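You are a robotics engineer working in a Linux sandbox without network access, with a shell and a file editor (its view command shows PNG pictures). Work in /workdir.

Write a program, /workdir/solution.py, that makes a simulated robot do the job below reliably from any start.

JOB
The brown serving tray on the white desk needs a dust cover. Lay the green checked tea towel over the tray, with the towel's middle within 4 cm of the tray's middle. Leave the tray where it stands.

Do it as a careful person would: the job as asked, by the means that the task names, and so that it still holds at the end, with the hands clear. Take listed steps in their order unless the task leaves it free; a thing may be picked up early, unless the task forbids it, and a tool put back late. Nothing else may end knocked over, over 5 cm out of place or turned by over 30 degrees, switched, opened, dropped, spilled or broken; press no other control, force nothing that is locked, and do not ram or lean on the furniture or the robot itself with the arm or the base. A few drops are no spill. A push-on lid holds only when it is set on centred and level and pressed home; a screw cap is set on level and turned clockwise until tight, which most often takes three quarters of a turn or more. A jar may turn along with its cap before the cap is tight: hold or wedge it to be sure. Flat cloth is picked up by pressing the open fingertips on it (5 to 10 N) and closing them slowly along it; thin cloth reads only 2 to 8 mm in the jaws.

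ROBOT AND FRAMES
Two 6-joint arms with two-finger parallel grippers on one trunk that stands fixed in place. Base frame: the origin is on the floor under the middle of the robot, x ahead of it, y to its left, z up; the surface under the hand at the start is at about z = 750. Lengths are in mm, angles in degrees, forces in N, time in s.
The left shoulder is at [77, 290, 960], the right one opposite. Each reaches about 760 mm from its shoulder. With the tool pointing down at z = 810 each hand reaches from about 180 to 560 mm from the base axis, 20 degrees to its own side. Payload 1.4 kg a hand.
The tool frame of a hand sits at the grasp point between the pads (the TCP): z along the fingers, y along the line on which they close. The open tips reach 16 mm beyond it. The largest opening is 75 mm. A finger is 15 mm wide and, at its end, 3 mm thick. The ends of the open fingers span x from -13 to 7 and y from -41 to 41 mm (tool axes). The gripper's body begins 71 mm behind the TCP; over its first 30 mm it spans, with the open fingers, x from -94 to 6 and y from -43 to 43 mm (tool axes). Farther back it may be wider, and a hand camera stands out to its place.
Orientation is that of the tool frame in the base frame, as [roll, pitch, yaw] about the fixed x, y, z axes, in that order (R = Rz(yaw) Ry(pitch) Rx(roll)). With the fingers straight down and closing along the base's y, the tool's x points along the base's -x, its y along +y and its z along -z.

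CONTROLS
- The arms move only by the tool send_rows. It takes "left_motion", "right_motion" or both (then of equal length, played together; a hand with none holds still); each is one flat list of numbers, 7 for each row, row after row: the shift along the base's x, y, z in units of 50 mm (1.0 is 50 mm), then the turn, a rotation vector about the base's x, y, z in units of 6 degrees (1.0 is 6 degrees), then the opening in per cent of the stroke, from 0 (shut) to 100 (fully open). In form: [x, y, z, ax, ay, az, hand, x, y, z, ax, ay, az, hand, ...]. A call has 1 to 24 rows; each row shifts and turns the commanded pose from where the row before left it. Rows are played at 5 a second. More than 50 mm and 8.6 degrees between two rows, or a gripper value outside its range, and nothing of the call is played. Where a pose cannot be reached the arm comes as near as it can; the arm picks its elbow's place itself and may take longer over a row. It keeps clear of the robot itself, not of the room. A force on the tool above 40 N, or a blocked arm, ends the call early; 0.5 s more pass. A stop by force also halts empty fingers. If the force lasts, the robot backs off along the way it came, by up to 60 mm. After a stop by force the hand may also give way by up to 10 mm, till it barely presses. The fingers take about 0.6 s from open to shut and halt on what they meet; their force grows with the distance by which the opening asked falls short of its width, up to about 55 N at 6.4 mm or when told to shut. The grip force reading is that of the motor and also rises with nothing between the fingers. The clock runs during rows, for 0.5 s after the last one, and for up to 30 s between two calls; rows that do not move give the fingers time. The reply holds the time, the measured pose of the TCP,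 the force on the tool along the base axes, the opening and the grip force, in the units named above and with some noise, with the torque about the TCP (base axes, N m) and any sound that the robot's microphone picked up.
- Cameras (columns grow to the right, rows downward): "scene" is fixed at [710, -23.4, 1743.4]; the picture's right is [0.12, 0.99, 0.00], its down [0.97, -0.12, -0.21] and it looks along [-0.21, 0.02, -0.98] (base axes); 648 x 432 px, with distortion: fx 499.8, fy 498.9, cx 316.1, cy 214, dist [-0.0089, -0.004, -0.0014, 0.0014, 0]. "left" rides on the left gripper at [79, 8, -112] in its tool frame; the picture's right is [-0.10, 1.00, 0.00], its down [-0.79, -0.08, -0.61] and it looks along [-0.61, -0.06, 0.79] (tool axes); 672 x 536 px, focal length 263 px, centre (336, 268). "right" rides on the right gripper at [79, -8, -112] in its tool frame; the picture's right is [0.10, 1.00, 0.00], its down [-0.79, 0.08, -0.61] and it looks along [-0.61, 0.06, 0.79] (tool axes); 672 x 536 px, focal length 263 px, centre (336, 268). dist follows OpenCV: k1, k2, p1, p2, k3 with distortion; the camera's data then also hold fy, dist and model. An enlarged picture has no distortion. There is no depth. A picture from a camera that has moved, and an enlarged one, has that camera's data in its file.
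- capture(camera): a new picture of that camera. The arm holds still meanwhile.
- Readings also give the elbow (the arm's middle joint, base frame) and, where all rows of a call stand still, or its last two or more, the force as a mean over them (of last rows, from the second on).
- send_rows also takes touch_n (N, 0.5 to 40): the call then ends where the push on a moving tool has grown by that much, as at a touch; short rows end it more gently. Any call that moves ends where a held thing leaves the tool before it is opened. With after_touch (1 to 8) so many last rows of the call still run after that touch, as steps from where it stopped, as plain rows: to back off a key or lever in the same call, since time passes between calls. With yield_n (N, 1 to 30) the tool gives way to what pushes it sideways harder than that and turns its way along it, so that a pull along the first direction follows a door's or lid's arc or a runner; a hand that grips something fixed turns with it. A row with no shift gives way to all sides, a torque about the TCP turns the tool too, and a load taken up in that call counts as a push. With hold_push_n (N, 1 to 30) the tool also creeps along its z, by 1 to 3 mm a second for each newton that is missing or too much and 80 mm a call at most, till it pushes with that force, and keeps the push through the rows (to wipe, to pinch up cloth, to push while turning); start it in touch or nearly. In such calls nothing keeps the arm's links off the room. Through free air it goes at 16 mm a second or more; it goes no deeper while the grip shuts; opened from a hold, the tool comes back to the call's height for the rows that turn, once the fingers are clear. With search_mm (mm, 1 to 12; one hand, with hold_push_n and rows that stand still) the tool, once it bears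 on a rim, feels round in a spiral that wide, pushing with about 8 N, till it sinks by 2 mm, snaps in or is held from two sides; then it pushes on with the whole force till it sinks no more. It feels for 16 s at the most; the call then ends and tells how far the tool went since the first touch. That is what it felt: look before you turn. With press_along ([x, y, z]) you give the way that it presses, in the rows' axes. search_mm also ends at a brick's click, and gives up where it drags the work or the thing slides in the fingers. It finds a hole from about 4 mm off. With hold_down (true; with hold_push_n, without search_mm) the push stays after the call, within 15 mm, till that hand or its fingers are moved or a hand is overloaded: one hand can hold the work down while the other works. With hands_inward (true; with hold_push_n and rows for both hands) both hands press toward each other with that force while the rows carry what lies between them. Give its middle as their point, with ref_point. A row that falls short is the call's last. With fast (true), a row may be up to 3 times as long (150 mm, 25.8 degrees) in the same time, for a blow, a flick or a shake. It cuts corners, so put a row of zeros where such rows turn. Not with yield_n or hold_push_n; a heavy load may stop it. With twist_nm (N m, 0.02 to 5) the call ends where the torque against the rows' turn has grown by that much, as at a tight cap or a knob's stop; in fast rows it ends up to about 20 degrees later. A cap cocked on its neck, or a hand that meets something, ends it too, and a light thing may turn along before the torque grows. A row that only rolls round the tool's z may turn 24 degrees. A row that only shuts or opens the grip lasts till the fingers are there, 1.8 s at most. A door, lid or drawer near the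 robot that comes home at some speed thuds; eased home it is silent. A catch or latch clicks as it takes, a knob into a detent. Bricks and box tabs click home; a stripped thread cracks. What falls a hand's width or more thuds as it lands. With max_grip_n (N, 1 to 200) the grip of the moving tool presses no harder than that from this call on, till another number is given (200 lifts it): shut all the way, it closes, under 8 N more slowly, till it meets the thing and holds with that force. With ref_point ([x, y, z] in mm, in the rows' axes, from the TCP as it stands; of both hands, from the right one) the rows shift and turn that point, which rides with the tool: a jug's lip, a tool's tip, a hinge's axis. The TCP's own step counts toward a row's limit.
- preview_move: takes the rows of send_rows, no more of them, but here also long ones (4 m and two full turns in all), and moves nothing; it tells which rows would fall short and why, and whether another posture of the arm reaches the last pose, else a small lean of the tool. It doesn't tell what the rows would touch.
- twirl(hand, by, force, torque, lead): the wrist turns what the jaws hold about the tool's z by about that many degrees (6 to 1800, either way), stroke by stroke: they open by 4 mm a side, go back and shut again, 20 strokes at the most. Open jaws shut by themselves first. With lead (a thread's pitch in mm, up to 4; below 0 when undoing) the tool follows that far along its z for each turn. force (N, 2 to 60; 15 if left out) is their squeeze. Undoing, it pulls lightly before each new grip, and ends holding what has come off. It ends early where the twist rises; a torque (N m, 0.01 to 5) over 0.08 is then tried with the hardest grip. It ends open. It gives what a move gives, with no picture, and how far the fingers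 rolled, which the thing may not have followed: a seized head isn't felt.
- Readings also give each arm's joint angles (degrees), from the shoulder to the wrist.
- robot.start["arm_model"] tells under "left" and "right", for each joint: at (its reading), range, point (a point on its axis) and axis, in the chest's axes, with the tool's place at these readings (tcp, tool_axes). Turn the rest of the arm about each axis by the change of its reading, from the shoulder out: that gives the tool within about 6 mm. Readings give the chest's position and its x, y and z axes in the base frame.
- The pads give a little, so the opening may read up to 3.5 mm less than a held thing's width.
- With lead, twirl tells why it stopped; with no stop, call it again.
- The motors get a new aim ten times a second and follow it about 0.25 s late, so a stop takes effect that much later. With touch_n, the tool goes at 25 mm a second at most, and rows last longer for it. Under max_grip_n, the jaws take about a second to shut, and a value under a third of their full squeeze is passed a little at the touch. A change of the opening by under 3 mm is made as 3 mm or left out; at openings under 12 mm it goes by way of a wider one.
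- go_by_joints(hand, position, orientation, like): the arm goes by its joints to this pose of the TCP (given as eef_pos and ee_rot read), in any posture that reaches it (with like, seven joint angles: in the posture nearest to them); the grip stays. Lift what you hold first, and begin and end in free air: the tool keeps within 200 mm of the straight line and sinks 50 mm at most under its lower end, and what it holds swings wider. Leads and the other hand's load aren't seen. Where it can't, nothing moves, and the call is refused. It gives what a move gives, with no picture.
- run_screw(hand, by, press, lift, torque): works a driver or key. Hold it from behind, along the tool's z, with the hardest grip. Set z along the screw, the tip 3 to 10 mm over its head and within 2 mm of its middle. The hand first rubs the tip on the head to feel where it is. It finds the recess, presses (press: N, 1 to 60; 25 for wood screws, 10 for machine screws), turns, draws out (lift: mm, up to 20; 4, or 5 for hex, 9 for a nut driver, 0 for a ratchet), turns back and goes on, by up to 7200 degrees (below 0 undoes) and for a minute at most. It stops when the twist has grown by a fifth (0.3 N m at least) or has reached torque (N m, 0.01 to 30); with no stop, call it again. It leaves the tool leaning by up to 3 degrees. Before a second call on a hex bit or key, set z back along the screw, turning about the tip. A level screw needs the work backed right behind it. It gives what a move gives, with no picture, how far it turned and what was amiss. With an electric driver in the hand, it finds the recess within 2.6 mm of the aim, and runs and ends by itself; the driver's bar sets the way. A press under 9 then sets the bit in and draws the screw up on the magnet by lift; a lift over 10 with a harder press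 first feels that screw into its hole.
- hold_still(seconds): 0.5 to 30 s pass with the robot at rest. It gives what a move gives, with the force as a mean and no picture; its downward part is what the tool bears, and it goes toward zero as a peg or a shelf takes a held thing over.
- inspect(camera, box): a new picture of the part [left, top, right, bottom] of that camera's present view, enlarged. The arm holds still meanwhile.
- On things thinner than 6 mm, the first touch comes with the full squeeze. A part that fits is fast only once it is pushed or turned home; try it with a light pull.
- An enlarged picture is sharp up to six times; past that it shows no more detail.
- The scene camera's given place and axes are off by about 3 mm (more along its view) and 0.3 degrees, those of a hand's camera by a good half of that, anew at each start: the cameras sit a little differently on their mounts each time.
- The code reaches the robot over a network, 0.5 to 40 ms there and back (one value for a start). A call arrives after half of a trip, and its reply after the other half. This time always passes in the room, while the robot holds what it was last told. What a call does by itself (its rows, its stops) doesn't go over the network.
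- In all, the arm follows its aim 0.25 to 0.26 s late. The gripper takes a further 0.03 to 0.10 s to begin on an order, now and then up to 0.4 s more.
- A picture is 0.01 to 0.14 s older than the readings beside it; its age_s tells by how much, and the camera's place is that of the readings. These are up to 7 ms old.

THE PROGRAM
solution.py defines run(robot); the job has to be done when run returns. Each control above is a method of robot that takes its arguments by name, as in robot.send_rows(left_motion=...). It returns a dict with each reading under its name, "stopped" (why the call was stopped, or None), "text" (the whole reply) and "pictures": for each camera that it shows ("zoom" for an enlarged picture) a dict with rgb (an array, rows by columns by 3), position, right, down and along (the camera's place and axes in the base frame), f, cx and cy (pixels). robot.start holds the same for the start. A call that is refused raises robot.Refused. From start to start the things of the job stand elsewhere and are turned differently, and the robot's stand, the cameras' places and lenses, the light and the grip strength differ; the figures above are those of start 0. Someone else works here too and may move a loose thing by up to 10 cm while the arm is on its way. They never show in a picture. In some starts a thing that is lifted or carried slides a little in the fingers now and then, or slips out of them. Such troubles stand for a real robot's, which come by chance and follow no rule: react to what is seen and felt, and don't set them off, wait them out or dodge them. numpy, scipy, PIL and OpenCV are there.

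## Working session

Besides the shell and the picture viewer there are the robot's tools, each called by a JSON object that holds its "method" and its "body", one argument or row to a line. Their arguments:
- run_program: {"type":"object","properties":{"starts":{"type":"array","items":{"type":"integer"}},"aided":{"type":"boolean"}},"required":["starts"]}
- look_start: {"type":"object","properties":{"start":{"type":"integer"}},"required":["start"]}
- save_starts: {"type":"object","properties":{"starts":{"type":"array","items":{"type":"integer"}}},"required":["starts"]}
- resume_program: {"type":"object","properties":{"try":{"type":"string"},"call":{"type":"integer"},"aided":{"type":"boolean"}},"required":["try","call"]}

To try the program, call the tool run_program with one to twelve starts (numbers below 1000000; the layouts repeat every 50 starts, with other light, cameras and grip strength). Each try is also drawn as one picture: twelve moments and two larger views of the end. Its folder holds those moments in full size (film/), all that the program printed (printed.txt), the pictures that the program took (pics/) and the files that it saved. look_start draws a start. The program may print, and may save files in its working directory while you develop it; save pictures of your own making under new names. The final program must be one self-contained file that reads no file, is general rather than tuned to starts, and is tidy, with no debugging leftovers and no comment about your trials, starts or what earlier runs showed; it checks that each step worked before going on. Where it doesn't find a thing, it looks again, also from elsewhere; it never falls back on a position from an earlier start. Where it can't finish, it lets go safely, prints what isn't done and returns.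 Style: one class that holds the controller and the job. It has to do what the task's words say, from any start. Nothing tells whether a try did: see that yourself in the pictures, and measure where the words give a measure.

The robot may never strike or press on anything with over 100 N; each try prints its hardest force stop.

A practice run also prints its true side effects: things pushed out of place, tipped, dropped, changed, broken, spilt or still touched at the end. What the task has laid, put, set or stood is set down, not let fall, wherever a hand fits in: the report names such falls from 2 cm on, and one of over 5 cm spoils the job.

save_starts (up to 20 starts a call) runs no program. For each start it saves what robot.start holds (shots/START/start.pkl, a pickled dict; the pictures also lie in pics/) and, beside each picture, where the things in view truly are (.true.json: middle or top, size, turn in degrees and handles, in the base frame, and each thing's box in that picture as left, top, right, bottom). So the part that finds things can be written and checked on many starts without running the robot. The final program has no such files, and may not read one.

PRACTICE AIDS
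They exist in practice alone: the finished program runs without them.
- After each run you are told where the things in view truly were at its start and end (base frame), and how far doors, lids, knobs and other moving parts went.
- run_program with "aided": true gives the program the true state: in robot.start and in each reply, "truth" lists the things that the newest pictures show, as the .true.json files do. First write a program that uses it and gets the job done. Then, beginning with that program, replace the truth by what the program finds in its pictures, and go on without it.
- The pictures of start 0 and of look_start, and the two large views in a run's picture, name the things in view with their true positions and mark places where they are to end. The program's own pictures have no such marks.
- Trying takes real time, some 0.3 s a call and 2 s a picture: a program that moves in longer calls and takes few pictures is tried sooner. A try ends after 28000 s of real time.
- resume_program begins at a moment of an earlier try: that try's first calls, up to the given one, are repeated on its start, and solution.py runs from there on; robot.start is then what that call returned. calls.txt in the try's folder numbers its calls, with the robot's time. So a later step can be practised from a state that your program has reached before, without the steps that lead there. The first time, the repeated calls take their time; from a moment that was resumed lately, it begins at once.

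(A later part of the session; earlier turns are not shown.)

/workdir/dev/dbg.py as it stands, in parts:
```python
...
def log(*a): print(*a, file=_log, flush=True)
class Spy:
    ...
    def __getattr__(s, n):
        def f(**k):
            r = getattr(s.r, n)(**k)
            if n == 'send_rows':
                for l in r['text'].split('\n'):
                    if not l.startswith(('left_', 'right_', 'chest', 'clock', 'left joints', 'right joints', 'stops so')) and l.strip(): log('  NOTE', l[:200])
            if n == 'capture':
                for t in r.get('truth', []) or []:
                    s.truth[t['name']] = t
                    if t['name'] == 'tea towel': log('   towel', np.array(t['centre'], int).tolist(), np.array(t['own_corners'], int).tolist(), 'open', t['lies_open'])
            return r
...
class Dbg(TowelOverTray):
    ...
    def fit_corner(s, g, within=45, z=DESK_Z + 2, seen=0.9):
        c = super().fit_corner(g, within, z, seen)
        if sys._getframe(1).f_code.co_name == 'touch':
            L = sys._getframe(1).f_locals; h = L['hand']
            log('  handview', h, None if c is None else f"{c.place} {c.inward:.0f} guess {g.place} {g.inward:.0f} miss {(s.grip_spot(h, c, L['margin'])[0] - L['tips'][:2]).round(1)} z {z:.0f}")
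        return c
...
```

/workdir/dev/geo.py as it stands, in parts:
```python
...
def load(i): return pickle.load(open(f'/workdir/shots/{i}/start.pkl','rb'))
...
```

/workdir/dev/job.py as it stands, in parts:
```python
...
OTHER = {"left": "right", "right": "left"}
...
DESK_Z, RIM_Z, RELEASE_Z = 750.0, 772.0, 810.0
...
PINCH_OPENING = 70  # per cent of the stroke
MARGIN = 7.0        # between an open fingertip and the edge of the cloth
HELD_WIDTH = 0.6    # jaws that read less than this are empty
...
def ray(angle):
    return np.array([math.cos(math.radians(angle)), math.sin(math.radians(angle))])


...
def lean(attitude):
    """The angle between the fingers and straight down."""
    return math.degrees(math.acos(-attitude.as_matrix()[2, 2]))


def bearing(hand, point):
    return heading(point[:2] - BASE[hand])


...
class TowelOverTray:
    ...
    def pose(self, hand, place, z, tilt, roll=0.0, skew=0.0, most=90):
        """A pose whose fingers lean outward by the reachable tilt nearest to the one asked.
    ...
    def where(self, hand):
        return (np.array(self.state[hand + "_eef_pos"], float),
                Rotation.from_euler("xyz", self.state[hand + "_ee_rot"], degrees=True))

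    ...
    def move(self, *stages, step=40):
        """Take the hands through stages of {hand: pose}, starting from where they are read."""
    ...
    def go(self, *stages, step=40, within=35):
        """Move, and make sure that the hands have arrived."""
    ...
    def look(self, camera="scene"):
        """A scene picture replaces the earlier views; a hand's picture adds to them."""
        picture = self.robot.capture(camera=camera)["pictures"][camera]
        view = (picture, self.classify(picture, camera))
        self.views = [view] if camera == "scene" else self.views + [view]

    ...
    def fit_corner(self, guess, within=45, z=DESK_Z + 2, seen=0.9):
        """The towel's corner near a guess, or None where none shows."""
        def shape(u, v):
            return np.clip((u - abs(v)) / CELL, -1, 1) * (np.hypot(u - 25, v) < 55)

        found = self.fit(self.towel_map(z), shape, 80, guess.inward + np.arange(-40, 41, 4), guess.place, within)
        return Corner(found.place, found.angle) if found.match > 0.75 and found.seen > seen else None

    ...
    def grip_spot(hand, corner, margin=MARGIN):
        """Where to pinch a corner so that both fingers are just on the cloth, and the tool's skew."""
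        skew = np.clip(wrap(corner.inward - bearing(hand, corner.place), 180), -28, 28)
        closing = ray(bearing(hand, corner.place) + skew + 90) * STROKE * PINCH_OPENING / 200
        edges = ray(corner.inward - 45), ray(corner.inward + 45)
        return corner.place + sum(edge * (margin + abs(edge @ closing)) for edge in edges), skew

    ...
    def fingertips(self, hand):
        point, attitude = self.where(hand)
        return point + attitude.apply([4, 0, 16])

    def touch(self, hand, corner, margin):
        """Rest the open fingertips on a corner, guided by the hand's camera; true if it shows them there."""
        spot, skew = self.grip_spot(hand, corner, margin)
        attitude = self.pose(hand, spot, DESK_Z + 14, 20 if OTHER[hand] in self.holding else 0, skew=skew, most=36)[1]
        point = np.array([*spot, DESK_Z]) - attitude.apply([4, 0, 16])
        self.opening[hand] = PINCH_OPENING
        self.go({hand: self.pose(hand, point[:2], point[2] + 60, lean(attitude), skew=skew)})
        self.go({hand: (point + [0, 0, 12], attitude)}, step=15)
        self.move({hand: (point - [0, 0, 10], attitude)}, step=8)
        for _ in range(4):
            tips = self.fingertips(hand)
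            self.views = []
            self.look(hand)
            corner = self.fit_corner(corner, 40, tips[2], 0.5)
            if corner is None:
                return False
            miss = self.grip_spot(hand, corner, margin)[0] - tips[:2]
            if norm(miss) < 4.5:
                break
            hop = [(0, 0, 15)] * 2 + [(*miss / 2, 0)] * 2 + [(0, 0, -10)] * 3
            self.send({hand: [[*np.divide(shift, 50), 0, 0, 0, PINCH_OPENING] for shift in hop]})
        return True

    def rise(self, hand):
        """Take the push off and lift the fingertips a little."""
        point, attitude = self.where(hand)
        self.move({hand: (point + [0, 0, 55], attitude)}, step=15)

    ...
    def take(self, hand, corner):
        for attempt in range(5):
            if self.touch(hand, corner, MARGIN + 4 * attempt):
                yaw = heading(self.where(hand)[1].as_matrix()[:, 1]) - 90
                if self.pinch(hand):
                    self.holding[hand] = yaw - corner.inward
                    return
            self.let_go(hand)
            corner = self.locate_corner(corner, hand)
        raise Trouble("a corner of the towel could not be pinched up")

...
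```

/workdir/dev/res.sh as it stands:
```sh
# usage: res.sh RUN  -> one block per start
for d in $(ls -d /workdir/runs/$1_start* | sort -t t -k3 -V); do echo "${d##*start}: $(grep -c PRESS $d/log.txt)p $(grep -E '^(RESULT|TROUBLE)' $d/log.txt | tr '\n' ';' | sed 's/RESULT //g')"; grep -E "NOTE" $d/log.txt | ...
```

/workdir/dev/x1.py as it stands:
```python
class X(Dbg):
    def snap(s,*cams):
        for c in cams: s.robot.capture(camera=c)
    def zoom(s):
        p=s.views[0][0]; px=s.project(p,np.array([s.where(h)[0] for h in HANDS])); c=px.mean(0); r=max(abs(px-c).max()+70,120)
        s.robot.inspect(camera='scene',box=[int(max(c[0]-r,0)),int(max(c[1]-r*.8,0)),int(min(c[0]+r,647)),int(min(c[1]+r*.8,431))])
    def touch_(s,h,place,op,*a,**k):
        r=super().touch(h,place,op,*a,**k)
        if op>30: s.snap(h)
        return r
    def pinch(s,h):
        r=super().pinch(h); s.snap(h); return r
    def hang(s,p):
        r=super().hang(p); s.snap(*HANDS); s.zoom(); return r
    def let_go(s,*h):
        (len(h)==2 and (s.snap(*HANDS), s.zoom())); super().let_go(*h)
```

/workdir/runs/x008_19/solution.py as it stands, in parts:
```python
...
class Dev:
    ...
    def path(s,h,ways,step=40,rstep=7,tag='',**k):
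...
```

View /workdir/pics/m.png

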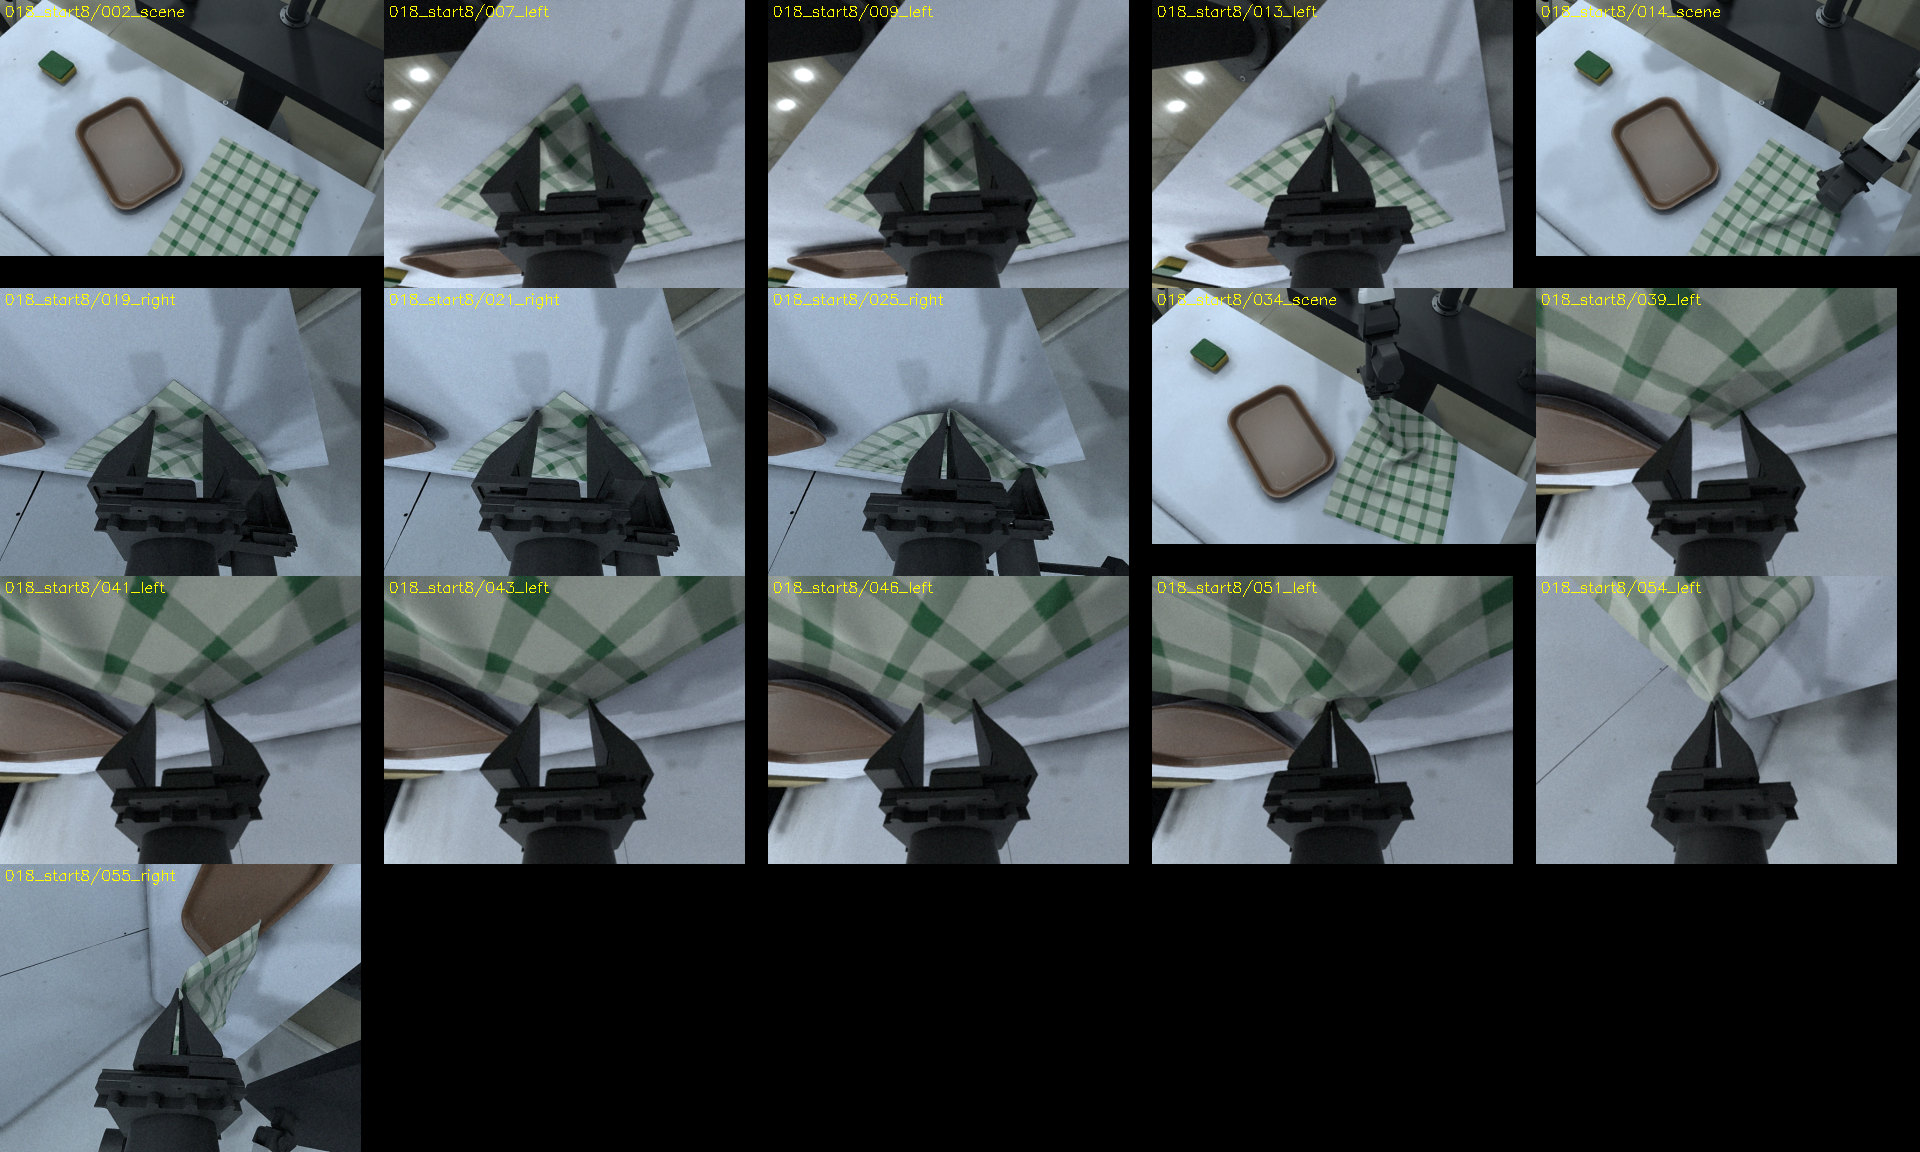

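```bash
cd /workdir && cat > dev/hv.py <<'E'
# hand views redrawn from above, in the plane of the fingertips: hv.py dz files
import sys,json,cv2,numpy as np
from numpy.linalg import norm
ims=[]; dz=float(sys.argv[1])
for f in sys.argv[2:]:
    j=json.load(open(f[:-3]+'json')); im=cv2.imread(f); sg=1 if 'left' in f else -1
    C=np.array([j['right'],j['down'],j['along']]).T
    T=np.array([[-0.10*sg,1,0],[-.79,-.08*sg,-.61],[-.61,-.06*sg,.79]]).T
    U,_,V=np.linalg.svd(C@T.T); R=U@V; p=np.array(j['position'])-R@[79,8*sg,-112]
    tip=p+R@[4,0,16]; c=R[:,1].copy(); c[2]=0; c/=norm(c); a=np.array([c[1],-c[0],0])
    def pr(P):
        P=P-j['position']; d=P@C[:,2]; return j['cx']+j['f']*(P@C[:,0])/d, j['cy']+j['f']*(P@C[:,1])/d
    g=np.linspace(-80,80,400); A,B=np.meshgrid(-g,-g,indexing='ij'); u,v=pr(tip+A[...,None]*a+B[...,None]*c+[0,0,dz])
    o=cv2.convertScaleAbs(cv2.remap(im,u.astype('f4'),v.astype('f4'),cv2.INTER_CUBIC),alpha=2)
    for s in(-1,1): cv2.drawMarker(o,(200+int(s*26*2.5),200),(0,0,255),0,10)
    z=cv2.convertScaleAbs(im,alpha=2); S=3; z=cv2.resize(z,None,fx=S,fy=S)
    for s in(-1,1):
        for x,col in((7,(0,0,255)),(-13,(255,0,0))):
            u,v=pr(p+R@[x,s*26.2,16]); cv2.circle(z,(int(u*S),int(v*S)),2,col,-1)
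    u,v=pr(tip); z=z[int(v*S)-200:int(v*S)+200,int(u*S)-200:int(u*S)+200]
    ims.append(np.vstack([z,o]))
cv2.imwrite('/workdir/pics/m.png',np.hstack(ims))
E
python3 dev/hv.py 0 runs/018_start8/pics/{009_left,021_right,039_left,043_left}.png
```

```text
(no output)
```

View /workdir/pics/m.png

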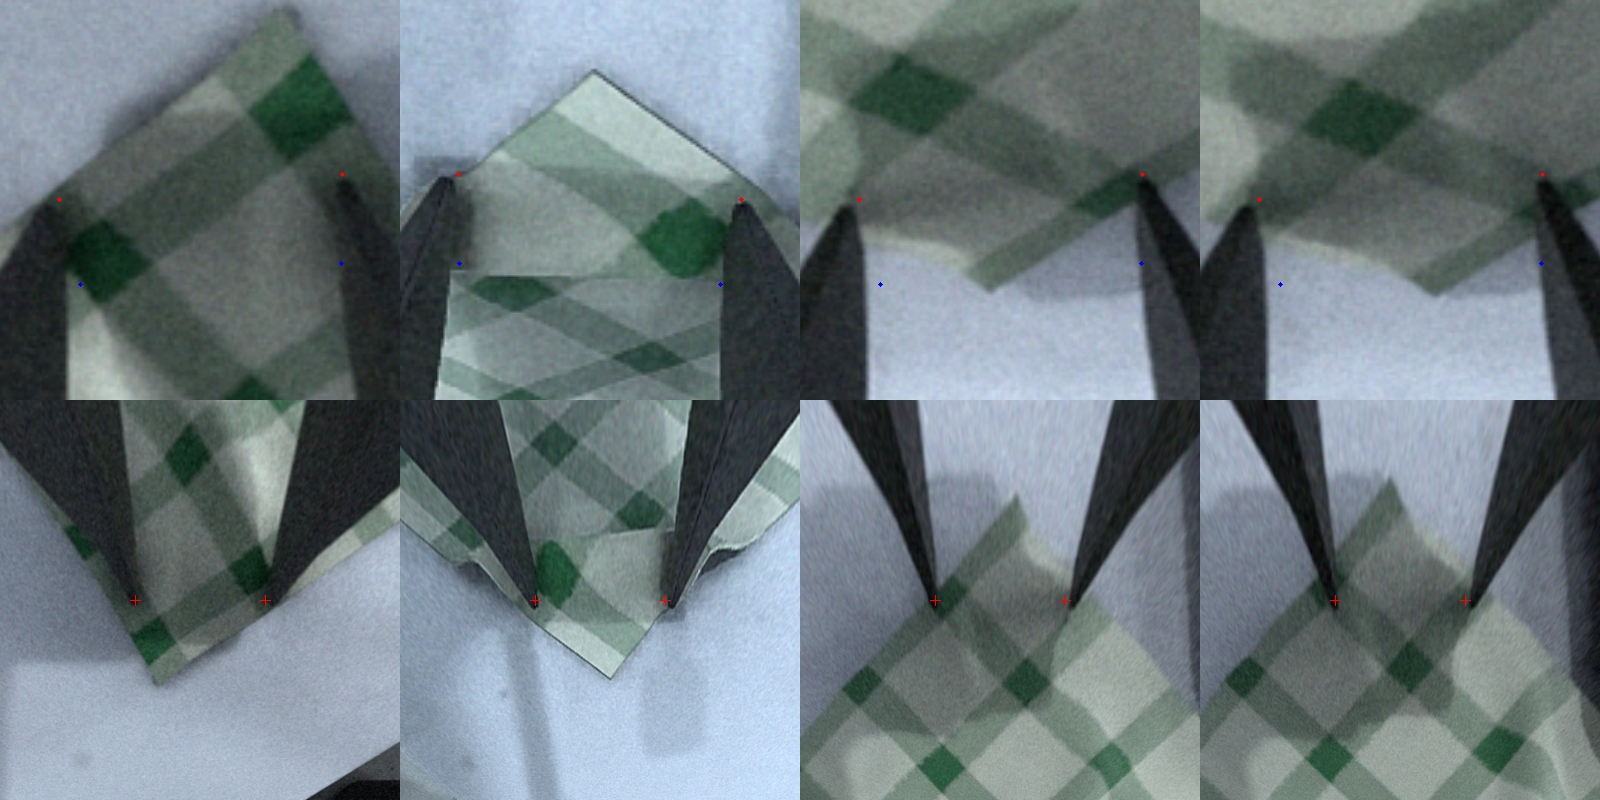

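```bash
cd /workdir && cat > dev/ed.py <<'E'
class Ed:
    def __init__(s,f='/workdir/dev/job.py'): s.f=f; s.s=open(f).read()
    def rep(s,a,b):
        assert a in s.s,a
        s.s=s.s.replace(a,b)
    def between(s,a,b,new):
        i=s.s.index(a); j=s.s.index(b,i); s.s=s.s[:i]+new+s.s[j:]
    def save(s): open(s.f,'w').write(s.s); compile(s.s,s.f,'exec')
E
python3 - <<'E'
import sys; sys.path.insert(0,'dev'); from ed import Ed
e=Ed()
e.between('    def touch(','    def rise(','''    def touch(self, hand, spot, skew):
        """Rest the open fingertips on a spot."""
        attitude = self.pose(hand, spot, DESK_Z + 14, 20 if OTHER[hand] in self.holding else 0, skew=skew, most=36)[1]
        point = np.array([*spot, DESK_Z]) - attitude.apply([4, 0, 16])
        self.opening[hand] = PINCH_OPENING
        if norm(self.where(hand)[0] - point) > 70:
            self.go({hand: self.pose(hand, point[:2], point[2] + 60, lean(attitude), skew=skew)})
        self.go({hand: (point + [0, 0, 14], attitude)}, step=15)
        # Leaning fingers would slide outward as they are pressed down.
        back = min(lean(attitude), 20) * 0.3 * ray(bearing(hand, spot))
        self.move({hand: (point - [*back, 8], attitude)}, step=8)

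    def aim(self, hand, corner, margin):
        """Set the fingertips on a corner, guided by the hand's camera; true if it shows them there."""
        spot, skew = self.grip_spot(hand, corner, margin)
        for tolerance in (6, 8, 12):
            self.touch(hand, spot, skew)
            tips = self.fingertips(hand)
            self.views = []
            self.look(hand)
            corner = self.fit_corner(corner, 45, tips[2] + 1, 0.5)
            if corner is None:
                return False
            miss = self.grip_spot(hand, corner, margin)[0] - tips[:2]
            if norm(miss) < tolerance:
                return True
            spot = spot + miss
            self.rise(hand)
        return False

''')
e.rep('if self.touch(hand, corner, MARGIN + 4 * attempt):','if self.aim(hand, corner, MARGIN + 4 * attempt):')
e.rep('MARGIN = 7.0 ','MARGIN = 8.0 ')
e.save()
d=Ed('/workdir/dev/dbg.py'); d.rep("co_name == 'touch'","co_name == 'aim'")
d.rep("log('  NOTE', l[:200])","log('  NOTE', l[:200], r['left_joint angles'], r['right_joint angles'])"); d.save()
x=Ed('/workdir/dev/x1.py'); x.rep("p=s.views[0][0]","p=s.robot.start['pictures']['scene']"); x.rep("        s.robot.inspect(","        c=np.clip(c,[50,50],[600,380]); s.robot.inspect("); x.save()
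E
cat dev/job.py dev/dbg.py dev/x1.py > solution.py
```

```text
(no output)
```

{"method": "run_program", "body": {
  "starts": [8,12,21,39],
  "aided": true
}}

```text
start 8: the program ran to its end; ended at 100 s after 66 calls; force stops 0; side effects: none; picture: runs/019_start8/film.png
truly, at the start (base frame, mm): tea towel middle [550.0, 171.0, 751.0], its own corners [[337.0, 307.0, 752.0], [350.0, 12.0, 751.0], [766.0, 35.0, 754.0], [748.0, 332.0, 752.0]], 99% lying open; tray top [538.0, -172.0, 754.0], turned -113.0 degrees; serving tray middle [538.0, -172.0, 761.0], turned -113.0 degrees; sponge middle [450.0, -518.0, 766.0]
truly, at the end (base frame, mm): tea towel middle [550.0, -173.0, 761.0], its own corners [[356.0, -331.0, 751.0], [631.0, -404.0, 751.0], [747.0, -33.0, 761.0], [489.0, 58.0, 752.0]], 88% lying open; tray top [538.0, -172.0, 754.0], turned -113.0 degrees; sponge middle [450.0, -518.0, 766.0]
The towel's middle is 8 mm from the tray's and 100% of the tray is covered.

start 12: the program ran to its end; ended at 117 s after 70 calls; force stops 0; side effects: none; picture: runs/019_start12/film.png
truly, at the start (base frame, mm): tea towel middle [600.0, 271.0, 751.0], its own corners [[387.0, 407.0, 752.0], [400.0, 112.0, 751.0], [816.0, 135.0, 754.0], [798.0, 431.0, 752.0]], 99% lying open; tray top [673.0, -188.0, 754.0], turned -135.0 degrees; serving tray middle [673.0, -188.0, 761.0], turned -135.0 degrees
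truly, at the end (base frame, mm): tea towel middle [688.0, -169.0, 760.0], its own corners [[651.0, -324.0, 752.0], [859.0, -322.0, 771.0], [800.0, 48.0, 766.0], [518.0, 2.0, 752.0]], 86% lying open; tray top [673.0, -188.0, 754.0], turned -135.0 degrees; sponge middle [606.0, -450.0, 766.0]
The towel's middle is 25 mm from the tray's and 96% of the tray is covered.

start 21: the program ran to its end; ended at 98 s after 61 calls; force stops 0; side effects: none; picture: runs/019_start21/film.png
truly, at the start (base frame, mm): tea towel middle [500.0, 221.0, 751.0], its own corners [[287.0, 357.0, 752.0], [300.0, 62.0, 751.0], [716.0, 85.0, 754.0], [698.0, 382.0, 752.0]], 99% lying open; tray top [556.0, -239.0, 754.0], turned -58.0 degrees; serving tray middle [556.0, -239.0, 761.0], turned -58.0 degrees
truly, at the end (base frame, mm): tea towel middle [588.0, -253.0, 761.0], its own corners [[574.0, -489.0, 754.0], [784.0, -375.0, 755.0], [610.0, -34.0, 751.0], [366.0, -147.0, 751.0]], 84% lying open; tray top [556.0, -239.0, 754.0], turned -58.0 degrees; sponge middle [524.0, -500.0, 766.0]; serving tray middle [556.0, -239.0, 761.0], turned -58.0 degrees
The towel's middle is 25 mm from the tray's and 100% of the tray is covered.

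start 39: the program crashed; ended at 12 s after 8 calls; force stops 0; side effects: none; picture: runs/019_start39/film.png
truly, at the start (base frame, mm): tea towel middle [500.0, 271.0, 751.0], its own corners [[287.0, 407.0, 752.0], [300.0, 112.0, 751.0], [716.0, 135.0, 754.0], [698.0, 432.0, 752.0]], 99% lying open; tray top [498.0, -202.0, 754.0], turned -3.0 degrees; serving tray middle [498.0, -202.0, 761.0], turned -3.0 degrees
truly, at the end (base frame, mm): tea towel middle [500.0, 272.0, 751.0], its own corners [[285.0, 408.0, 752.0], [300.0, 112.0, 751.0], [716.0, 135.0, 754.0], [698.0, 432.0, 752.0]], 100% lying open; tray top [498.0, -202.0, 754.0], turned -3.0 degrees; sponge middle [540.0, -450.0, 766.0]; serving tray middle [498.0, -202.0, 761.0], turned -3.0 degrees
Traceback (most recent call last):
  File "solution.py", line 690, in run
    try: globals().get("X", Dbg)(Spy(robot)).run()
         ~~~~~~~~~~~~~~~~~~~~~~~~~~~~~~~~~~~~~~~^^
  File "solution.py", line 629, in run
    self.transfer()
    ~~~~~~~~~~~~~^^
  File "solution.py", line 615, in transfer
    self.take(first, hold[first])
    ~~~~~~~~~^^^^^^^^^^^^^^^^^^^^
  File "solution.py", line 498, in take
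    if self.aim(hand, corner, MARGIN + 4 * attempt):
       ~~~~~~~~^^^^^^^^^^^^^^^^^^^^^^^^^^^^^^^^^^^^
  File "solution.py", line 467, in aim
    self.touch(hand, spot, skew)
    ~~~~~~~~~~^^^^^^^^^^^^^^^^^^
  File "solution.py", line 460, in touch
    back = min(lean(attitude), 20) * 0.3 * ray(bearing(hand, spot))
               ~~~~^^^^^^^^^^
  File "solution.py", line 58, in lean
    return math.degrees(math.acos(-attitude.as_matrix()[2, 2]))
                        ~~~~~~~~~^^^^^^^^^^^^^^^^^^^^^^^^^^^^^
ValueError: math domain error
```

```bash
cd /workdir && bash dev/res.sh 019; grep -h -E "handview|PRESS" runs/019_*/log.txt | cut -c1-120; python3 dev/fin.py 019 4
```

```text
8: 3p seen [ 7. -4.] cover 1.0 true [12. -1.] |12| open 0.88 way 1 w 418.0 n -15 al/ac 12,2;
12: 4p seen [10. 23.] cover 0.961 true [15. 19.] |24| open 0.86 way 1 w 418.0 n 10 al/ac 18,16;
  NOTE right hand out of reach, approached as far as the arm can: row 16 (row 16: the arm would meet the robot's body; short by 7.0 mm and 1.0 degrees
21: 3p seen [ 21. -14.] cover 1.0 true [ 32. -14.] |35| open 0.84 way 1 w 418.0 n 25 al/ac 23,-26;
  NOTE right hand out of reach, approached as far as the arm can: row 17 (row 17: the arm can't take that pose from this posture; short by 3.0 mm and 
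39: 0p 
  handview left [390.  407.5] -46 guess [387.5 405. ] -42 miss [-5.2  1.2] z 752
PRESS t=13.3 l [409. 368. 766.]  F=[ 2. -1. 11.] w=0.0 gf=41.0 tilt=0 J7=-24
  handview left [395. 425.] -50 guess [397.5 425. ] -50 miss [-6.  -0.6] z 753
  handview left [392.5 425. ] -50 guess [395. 425.] -50 miss [-0.2  0.8] z 752
PRESS t=35.0 l [406. 381. 767.]  F=[ 2. -0. 11.] w=2.4 gf=54.0 tilt=1 J7=-25
  handview right [367.5 155. ] 400 guess [375.  147.5] 404 miss [-7.8  0.1] z 756
  handview right [367.5 157.5] 400 guess [367.5 155. ] 400 miss [-0.9  4.3] z 757
PRESS t=52.9 r [401. 186. 769.]  F=[2. 3. 8.] w=2.4 gf=53.9 tilt=35 J7=10
  handview left [607.5 157.5] 526 guess [607.5 155. ] 526 miss [1.2 2.1] z 748
PRESS t=80.5 l [580. 161. 761.]  F=[ 2.  0. 11.] w=2.8 gf=6.1 tilt=26 J7=0
  handview left [290.  357.5] -46 guess [282.5 352.5] -42 miss [2.2 4.3] z 752
PRESS t=12.9 l [304. 316. 767.]  F=[ 2. -1. 11.] w=2.2 gf=56.7 tilt=1 J7=-23
  handview right [272.5 110. ] 400 guess [282.5  87.5] 404 miss [-9.6 17. ] z 761
  handview right [270. 110.] 400 guess [272.5 110. ] 400 miss [-5.4 -4.2] z 762
PRESS t=30.3 r [306. 144. 778.]  F=[ 1.  2. 10.] w=2.2 gf=56.7 tilt=25 J7=16
  handview left [647.5  92.5] 522 guess [642.5  82.5] 514 miss [3.1 7. ] z 750
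  handview left [652.5  95. ] 522 guess [647.5  92.5] 522 miss [ 3.  -0.6] z 749
PRESS t=57.4 l [622. 102. 760.]  F=[ 0. -1. 10.] w=1.8 gf=57.4 tilt=34 J7=-5
  handview left [287.5 405. ] 318 guess [282.5 402.5] 314 miss [6.7 4.7] z 751
  handview left [340.  307.5] -50 guess [342.5 305. ] -46 miss [-8.6  0.9] z 751
  handview left [335.  307.5] -50 guess [340.  307.5] -50 miss [-4.7  0.3] z 751
PRESS t=22.9 l [356. 270. 766.]  F=[-0. -1. 12.] w=2.1 gf=53.9 tilt=0 J7=-24
  handview right [345.  35.] 412 guess [340.  40.] 404 miss [-0.9 -6.2] z 753
  handview right [342.5  32.5] 408 guess [345.  35.] 412 miss [ 1.7 -0.4] z 753
PRESS t=40.4 r [375.  68. 767.]  F=[-0.  2. 10.] w=2.1 gf=53.6 tilt=25 J7=6
  handview left [632.5  42.5] 518 guess [632.5  47.5] 514 miss [-8.2 -3.6] z 760
  handview left [635.   32.5] 514 guess [632.5  42.5] 518 miss [ 5.7 -9.3] z 759
  handview left [637.5  30. ] 514 guess [635.   32.5] 514 miss [0.8 1.3] z 760
PRESS t=71.6 l [606.  42. 773.]  F=[ 4. -1. 10.] w=2.1 gf=53.8 tilt=35 J7=-2
```

View /workdir/pics/m.png

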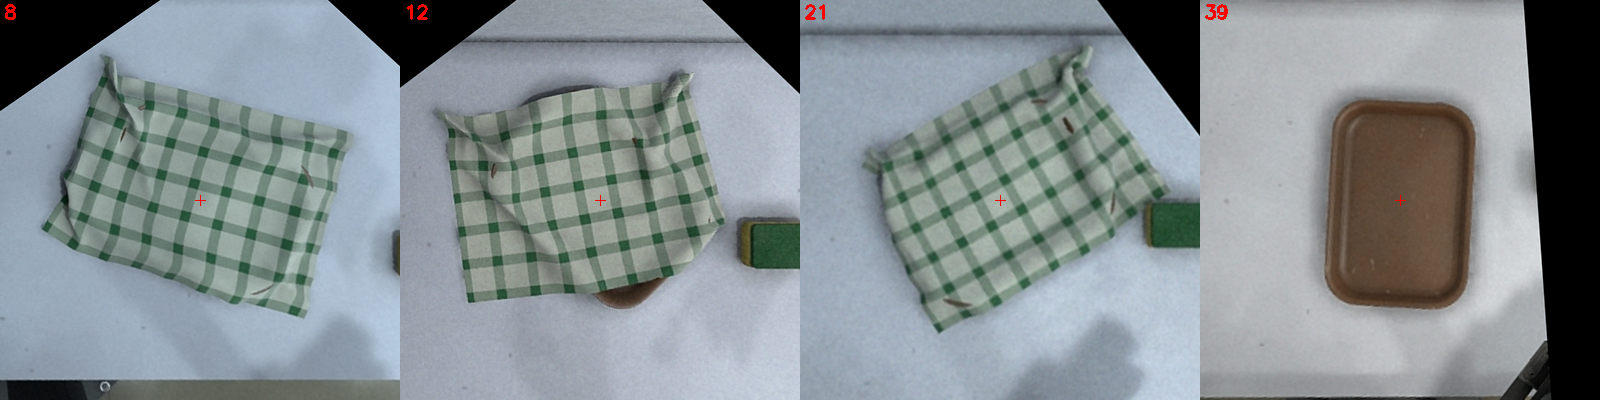

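```bash
cd /workdir && grep -B3 -A4 NOTE runs/019_start12/log.txt runs/019_start21/log.txt | cut -c26-420; tail -22 runs/019_start21/log.txt | cut -c1-160
```

```text
PRESS t=52.9 r [401. 186. 769.]  F=[2. 3. 8.] w=2.4 gf=53.9 tilt=35 J7=10
 rise t=54.2 r [382. 170. 777.] err=[-19. -16. -48.] F=[ 1.  4. -2.] w=2.4 gf=54.2 tilt=30 J7=11
   towel [566, 283, 756] [[376, 403, 775], [372, 161, 776], [755, 120, 754], [780, 418, 752]] open 0.89
  NOTE right hand out of reach, approached as far as the arm can: row 16 (row 16: the arm would meet the robot's body; short by 7.0 mm and 1.0 degrees) [-22.3, 8.3, 0.0, 143.5, 31.8, 89.8, 0.2] [72.3, 46.9, 0.0, 82.0, 30.2, 91.2, 1.0]
 draw_near t=58.0 l [216. 363. 797.] err=[-2. -4.  5.] F=[ 2. -1. -0.] w=2.4 gf=53.7 tilt=4 J7=0
 draw_near t=58.0 r [210. 162. 793.] err=[9. 1. 1.] F=[-1.  1. -1.] w=2.4 gf=53.5 tilt=21 J7=1
 let_go t=61.5 l [220. 370. 870.] err=[ 0.  0. -1.] F=[ 1.  1. -2.] w=33.2 gf=0.1 tilt=3 J7=1
 let_go t=62.8 l [276. 436. 980.] err=[ 4.  4. -0.] F=[ 1.  0. -2.] w=33.2 gf=0.1 tilt=20 J7=0

 lay t=72.8 r [ 455. -448. 1060.] err=[-5. 19. -8.] F=[1. 4. 3.] w=2.2 gf=56.6 tilt=35 J7=72
 lay t=73.7 l [ 330. -176. 1075.] err=[ 9. -7.  7.] F=[ 0. -0. -4.] w=1.8 gf=56.8 tilt=43 J7=76
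 lay t=73.7 r [ 454. -455. 1062.] err=[-6. 12. -6.] F=[-2.  5.  1.] w=2.2 gf=57.4 tilt=38 J7=74
  NOTE right hand out of reach, approached as far as the arm can: row 17 (row 17: the arm can't take that pose from this posture; short by 3.0 mm and 0.0 degrees) [39.5, 56.5, 0.0, 49.1, 53.5, 86.0, 74.3] [-10.8, 66.7, 0.0, 21.8, 74.9, 78.1, -78.5]
 lay t=86.5 l [514. -77. 875.] err=[-73. -33.  65.] F=[ 6. -7. -0.] w=1.8 gf=56.5 tilt=27 J7=74
 lay t=86.5 r [ 656. -381.  861.] err=[-71. -38.  51.] F=[15.  0.  2.] w=2.2 gf=57.4 tilt=28 J7=-78
 lay t=88.5 l [589. -46. 816.] err=[ 1. -2.  6.] F=[-8.  2. -0.] w=1.8 gf=57.5 tilt=30 J7=75
 lay t=88.5 r [ 738. -339.  826.] err=[10.  4. 16.] F=[-19.   2.   1.] w=2.2 gf=57.3 tilt=45 J7=-78
plan 0.992 1 418.0 n 25 [ 390. -318.] [ 658. -193.] run 295 slack 0
 lay t=72.8 l [ 332. -172. 1077.] err=[11. -4.  9.] F=[-1.  1. -4.] w=1.8 gf=57.0 tilt=44 J7=77
 lay t=72.8 r [ 455. -448. 1060.] err=[-5. 19. -8.] F=[1. 4. 3.] w=2.2 gf=56.6 tilt=35 J7=72
 lay t=73.7 l [ 330. -176. 1075.] err=[ 9. -7.  7.] F=[ 0. -0. -4.] w=1.8 gf=56.8 tilt=43 J7=76
 lay t=73.7 r [ 454. -455. 1062.] err=[-6. 12. -6.] F=[-2.  5.  1.] w=2.2 gf=57.4 tilt=38 J7=74
  NOTE right hand out of reach, approached as far as the arm can: row 17 (row 17: the arm can't take that pose from this posture; short by 3.0 mm and 0.0 degree
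 lay t=86.5 l [514. -77. 875.] err=[-73. -33.  65.] F=[ 6. -7. -0.] w=1.8 gf=56.5 tilt=27 J7=74
 lay t=86.5 r [ 656. -381.  861.] err=[-71. -38.  51.] F=[15.  0.  2.] w=2.2 gf=57.4 tilt=28 J7=-78
 lay t=88.5 l [589. -46. 816.] err=[ 1. -2.  6.] F=[-8.  2. -0.] w=1.8 gf=57.5 tilt=30 J7=75
 lay t=88.5 r [ 738. -339.  826.] err=[10.  4. 16.] F=[-19.   2.   1.] w=2.2 gf=57.3 tilt=45 J7=-78
 lay t=89.4 l [590. -44. 808.] err=[ 2.  0. -2.] F=[ 2. -3.  1.] w=1.8 gf=57.3 tilt=30 J7=77
 lay t=89.4 r [ 733. -341.  816.] err=[6. 2. 6.] F=[-13.   3.   2.] w=2.2 gf=56.5 tilt=43 J7=-78
   towel [580, -247, 768] [[576, -488, 753], [725, -363, 813], [612, -37, 775], [354, -151, 751]] open 0.78
   towel [580, -247, 768] [[576, -488, 753], [725, -363, 813], [612, -37, 775], [354, -151, 751]] open 0.78
 let_go t=92.5 l [557. -15. 848.] err=[ -2.   1. -16.] F=[ 8. -5. -1.] w=33.8 gf=0.1 tilt=23 J7=76
 let_go t=92.5 r [ 705. -370.  875.] err=[  1.  -4. -12.] F=[10. -1. -0.] w=34.2 gf=0.1 tilt=45 J7=-78
 let_go t=95.7 l [476. 112. 986.] err=[ 6. -3.  6.] F=[ 4. -3.  2.] w=33.8 gf=0.0 tilt=21 J7=-0
 let_go t=95.7 r [ 500. -407.  985.] err=[4. 2. 5.] F=[ 8. -2.  3.] w=34.2 gf=0.1 tilt=20 J7=1
 park t=98.4 l [ 230.  436. 1002.] err=[0. 6. 2.] F=[ 1. -1. -1.] w=33.8 gf=0.0 tilt=10 J7=-1
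 park t=98.4 r [ 228. -432. 1004.] err=[-2. -2.  4.] F=[ 3. -3.  2.] w=34.2 gf=0.0 tilt=10 J7=-0
   towel [588, -253, 761] [[574, -489, 754], [784, -375, 755], [610, -34, 751], [366, -147, 751]] open 0.84
RESULT seen [ 21. -14.] cover 1.0 true [ 32. -14.] |35| open 0.84 way 1 w 418.0 n 25 al/ac 23,-26
```

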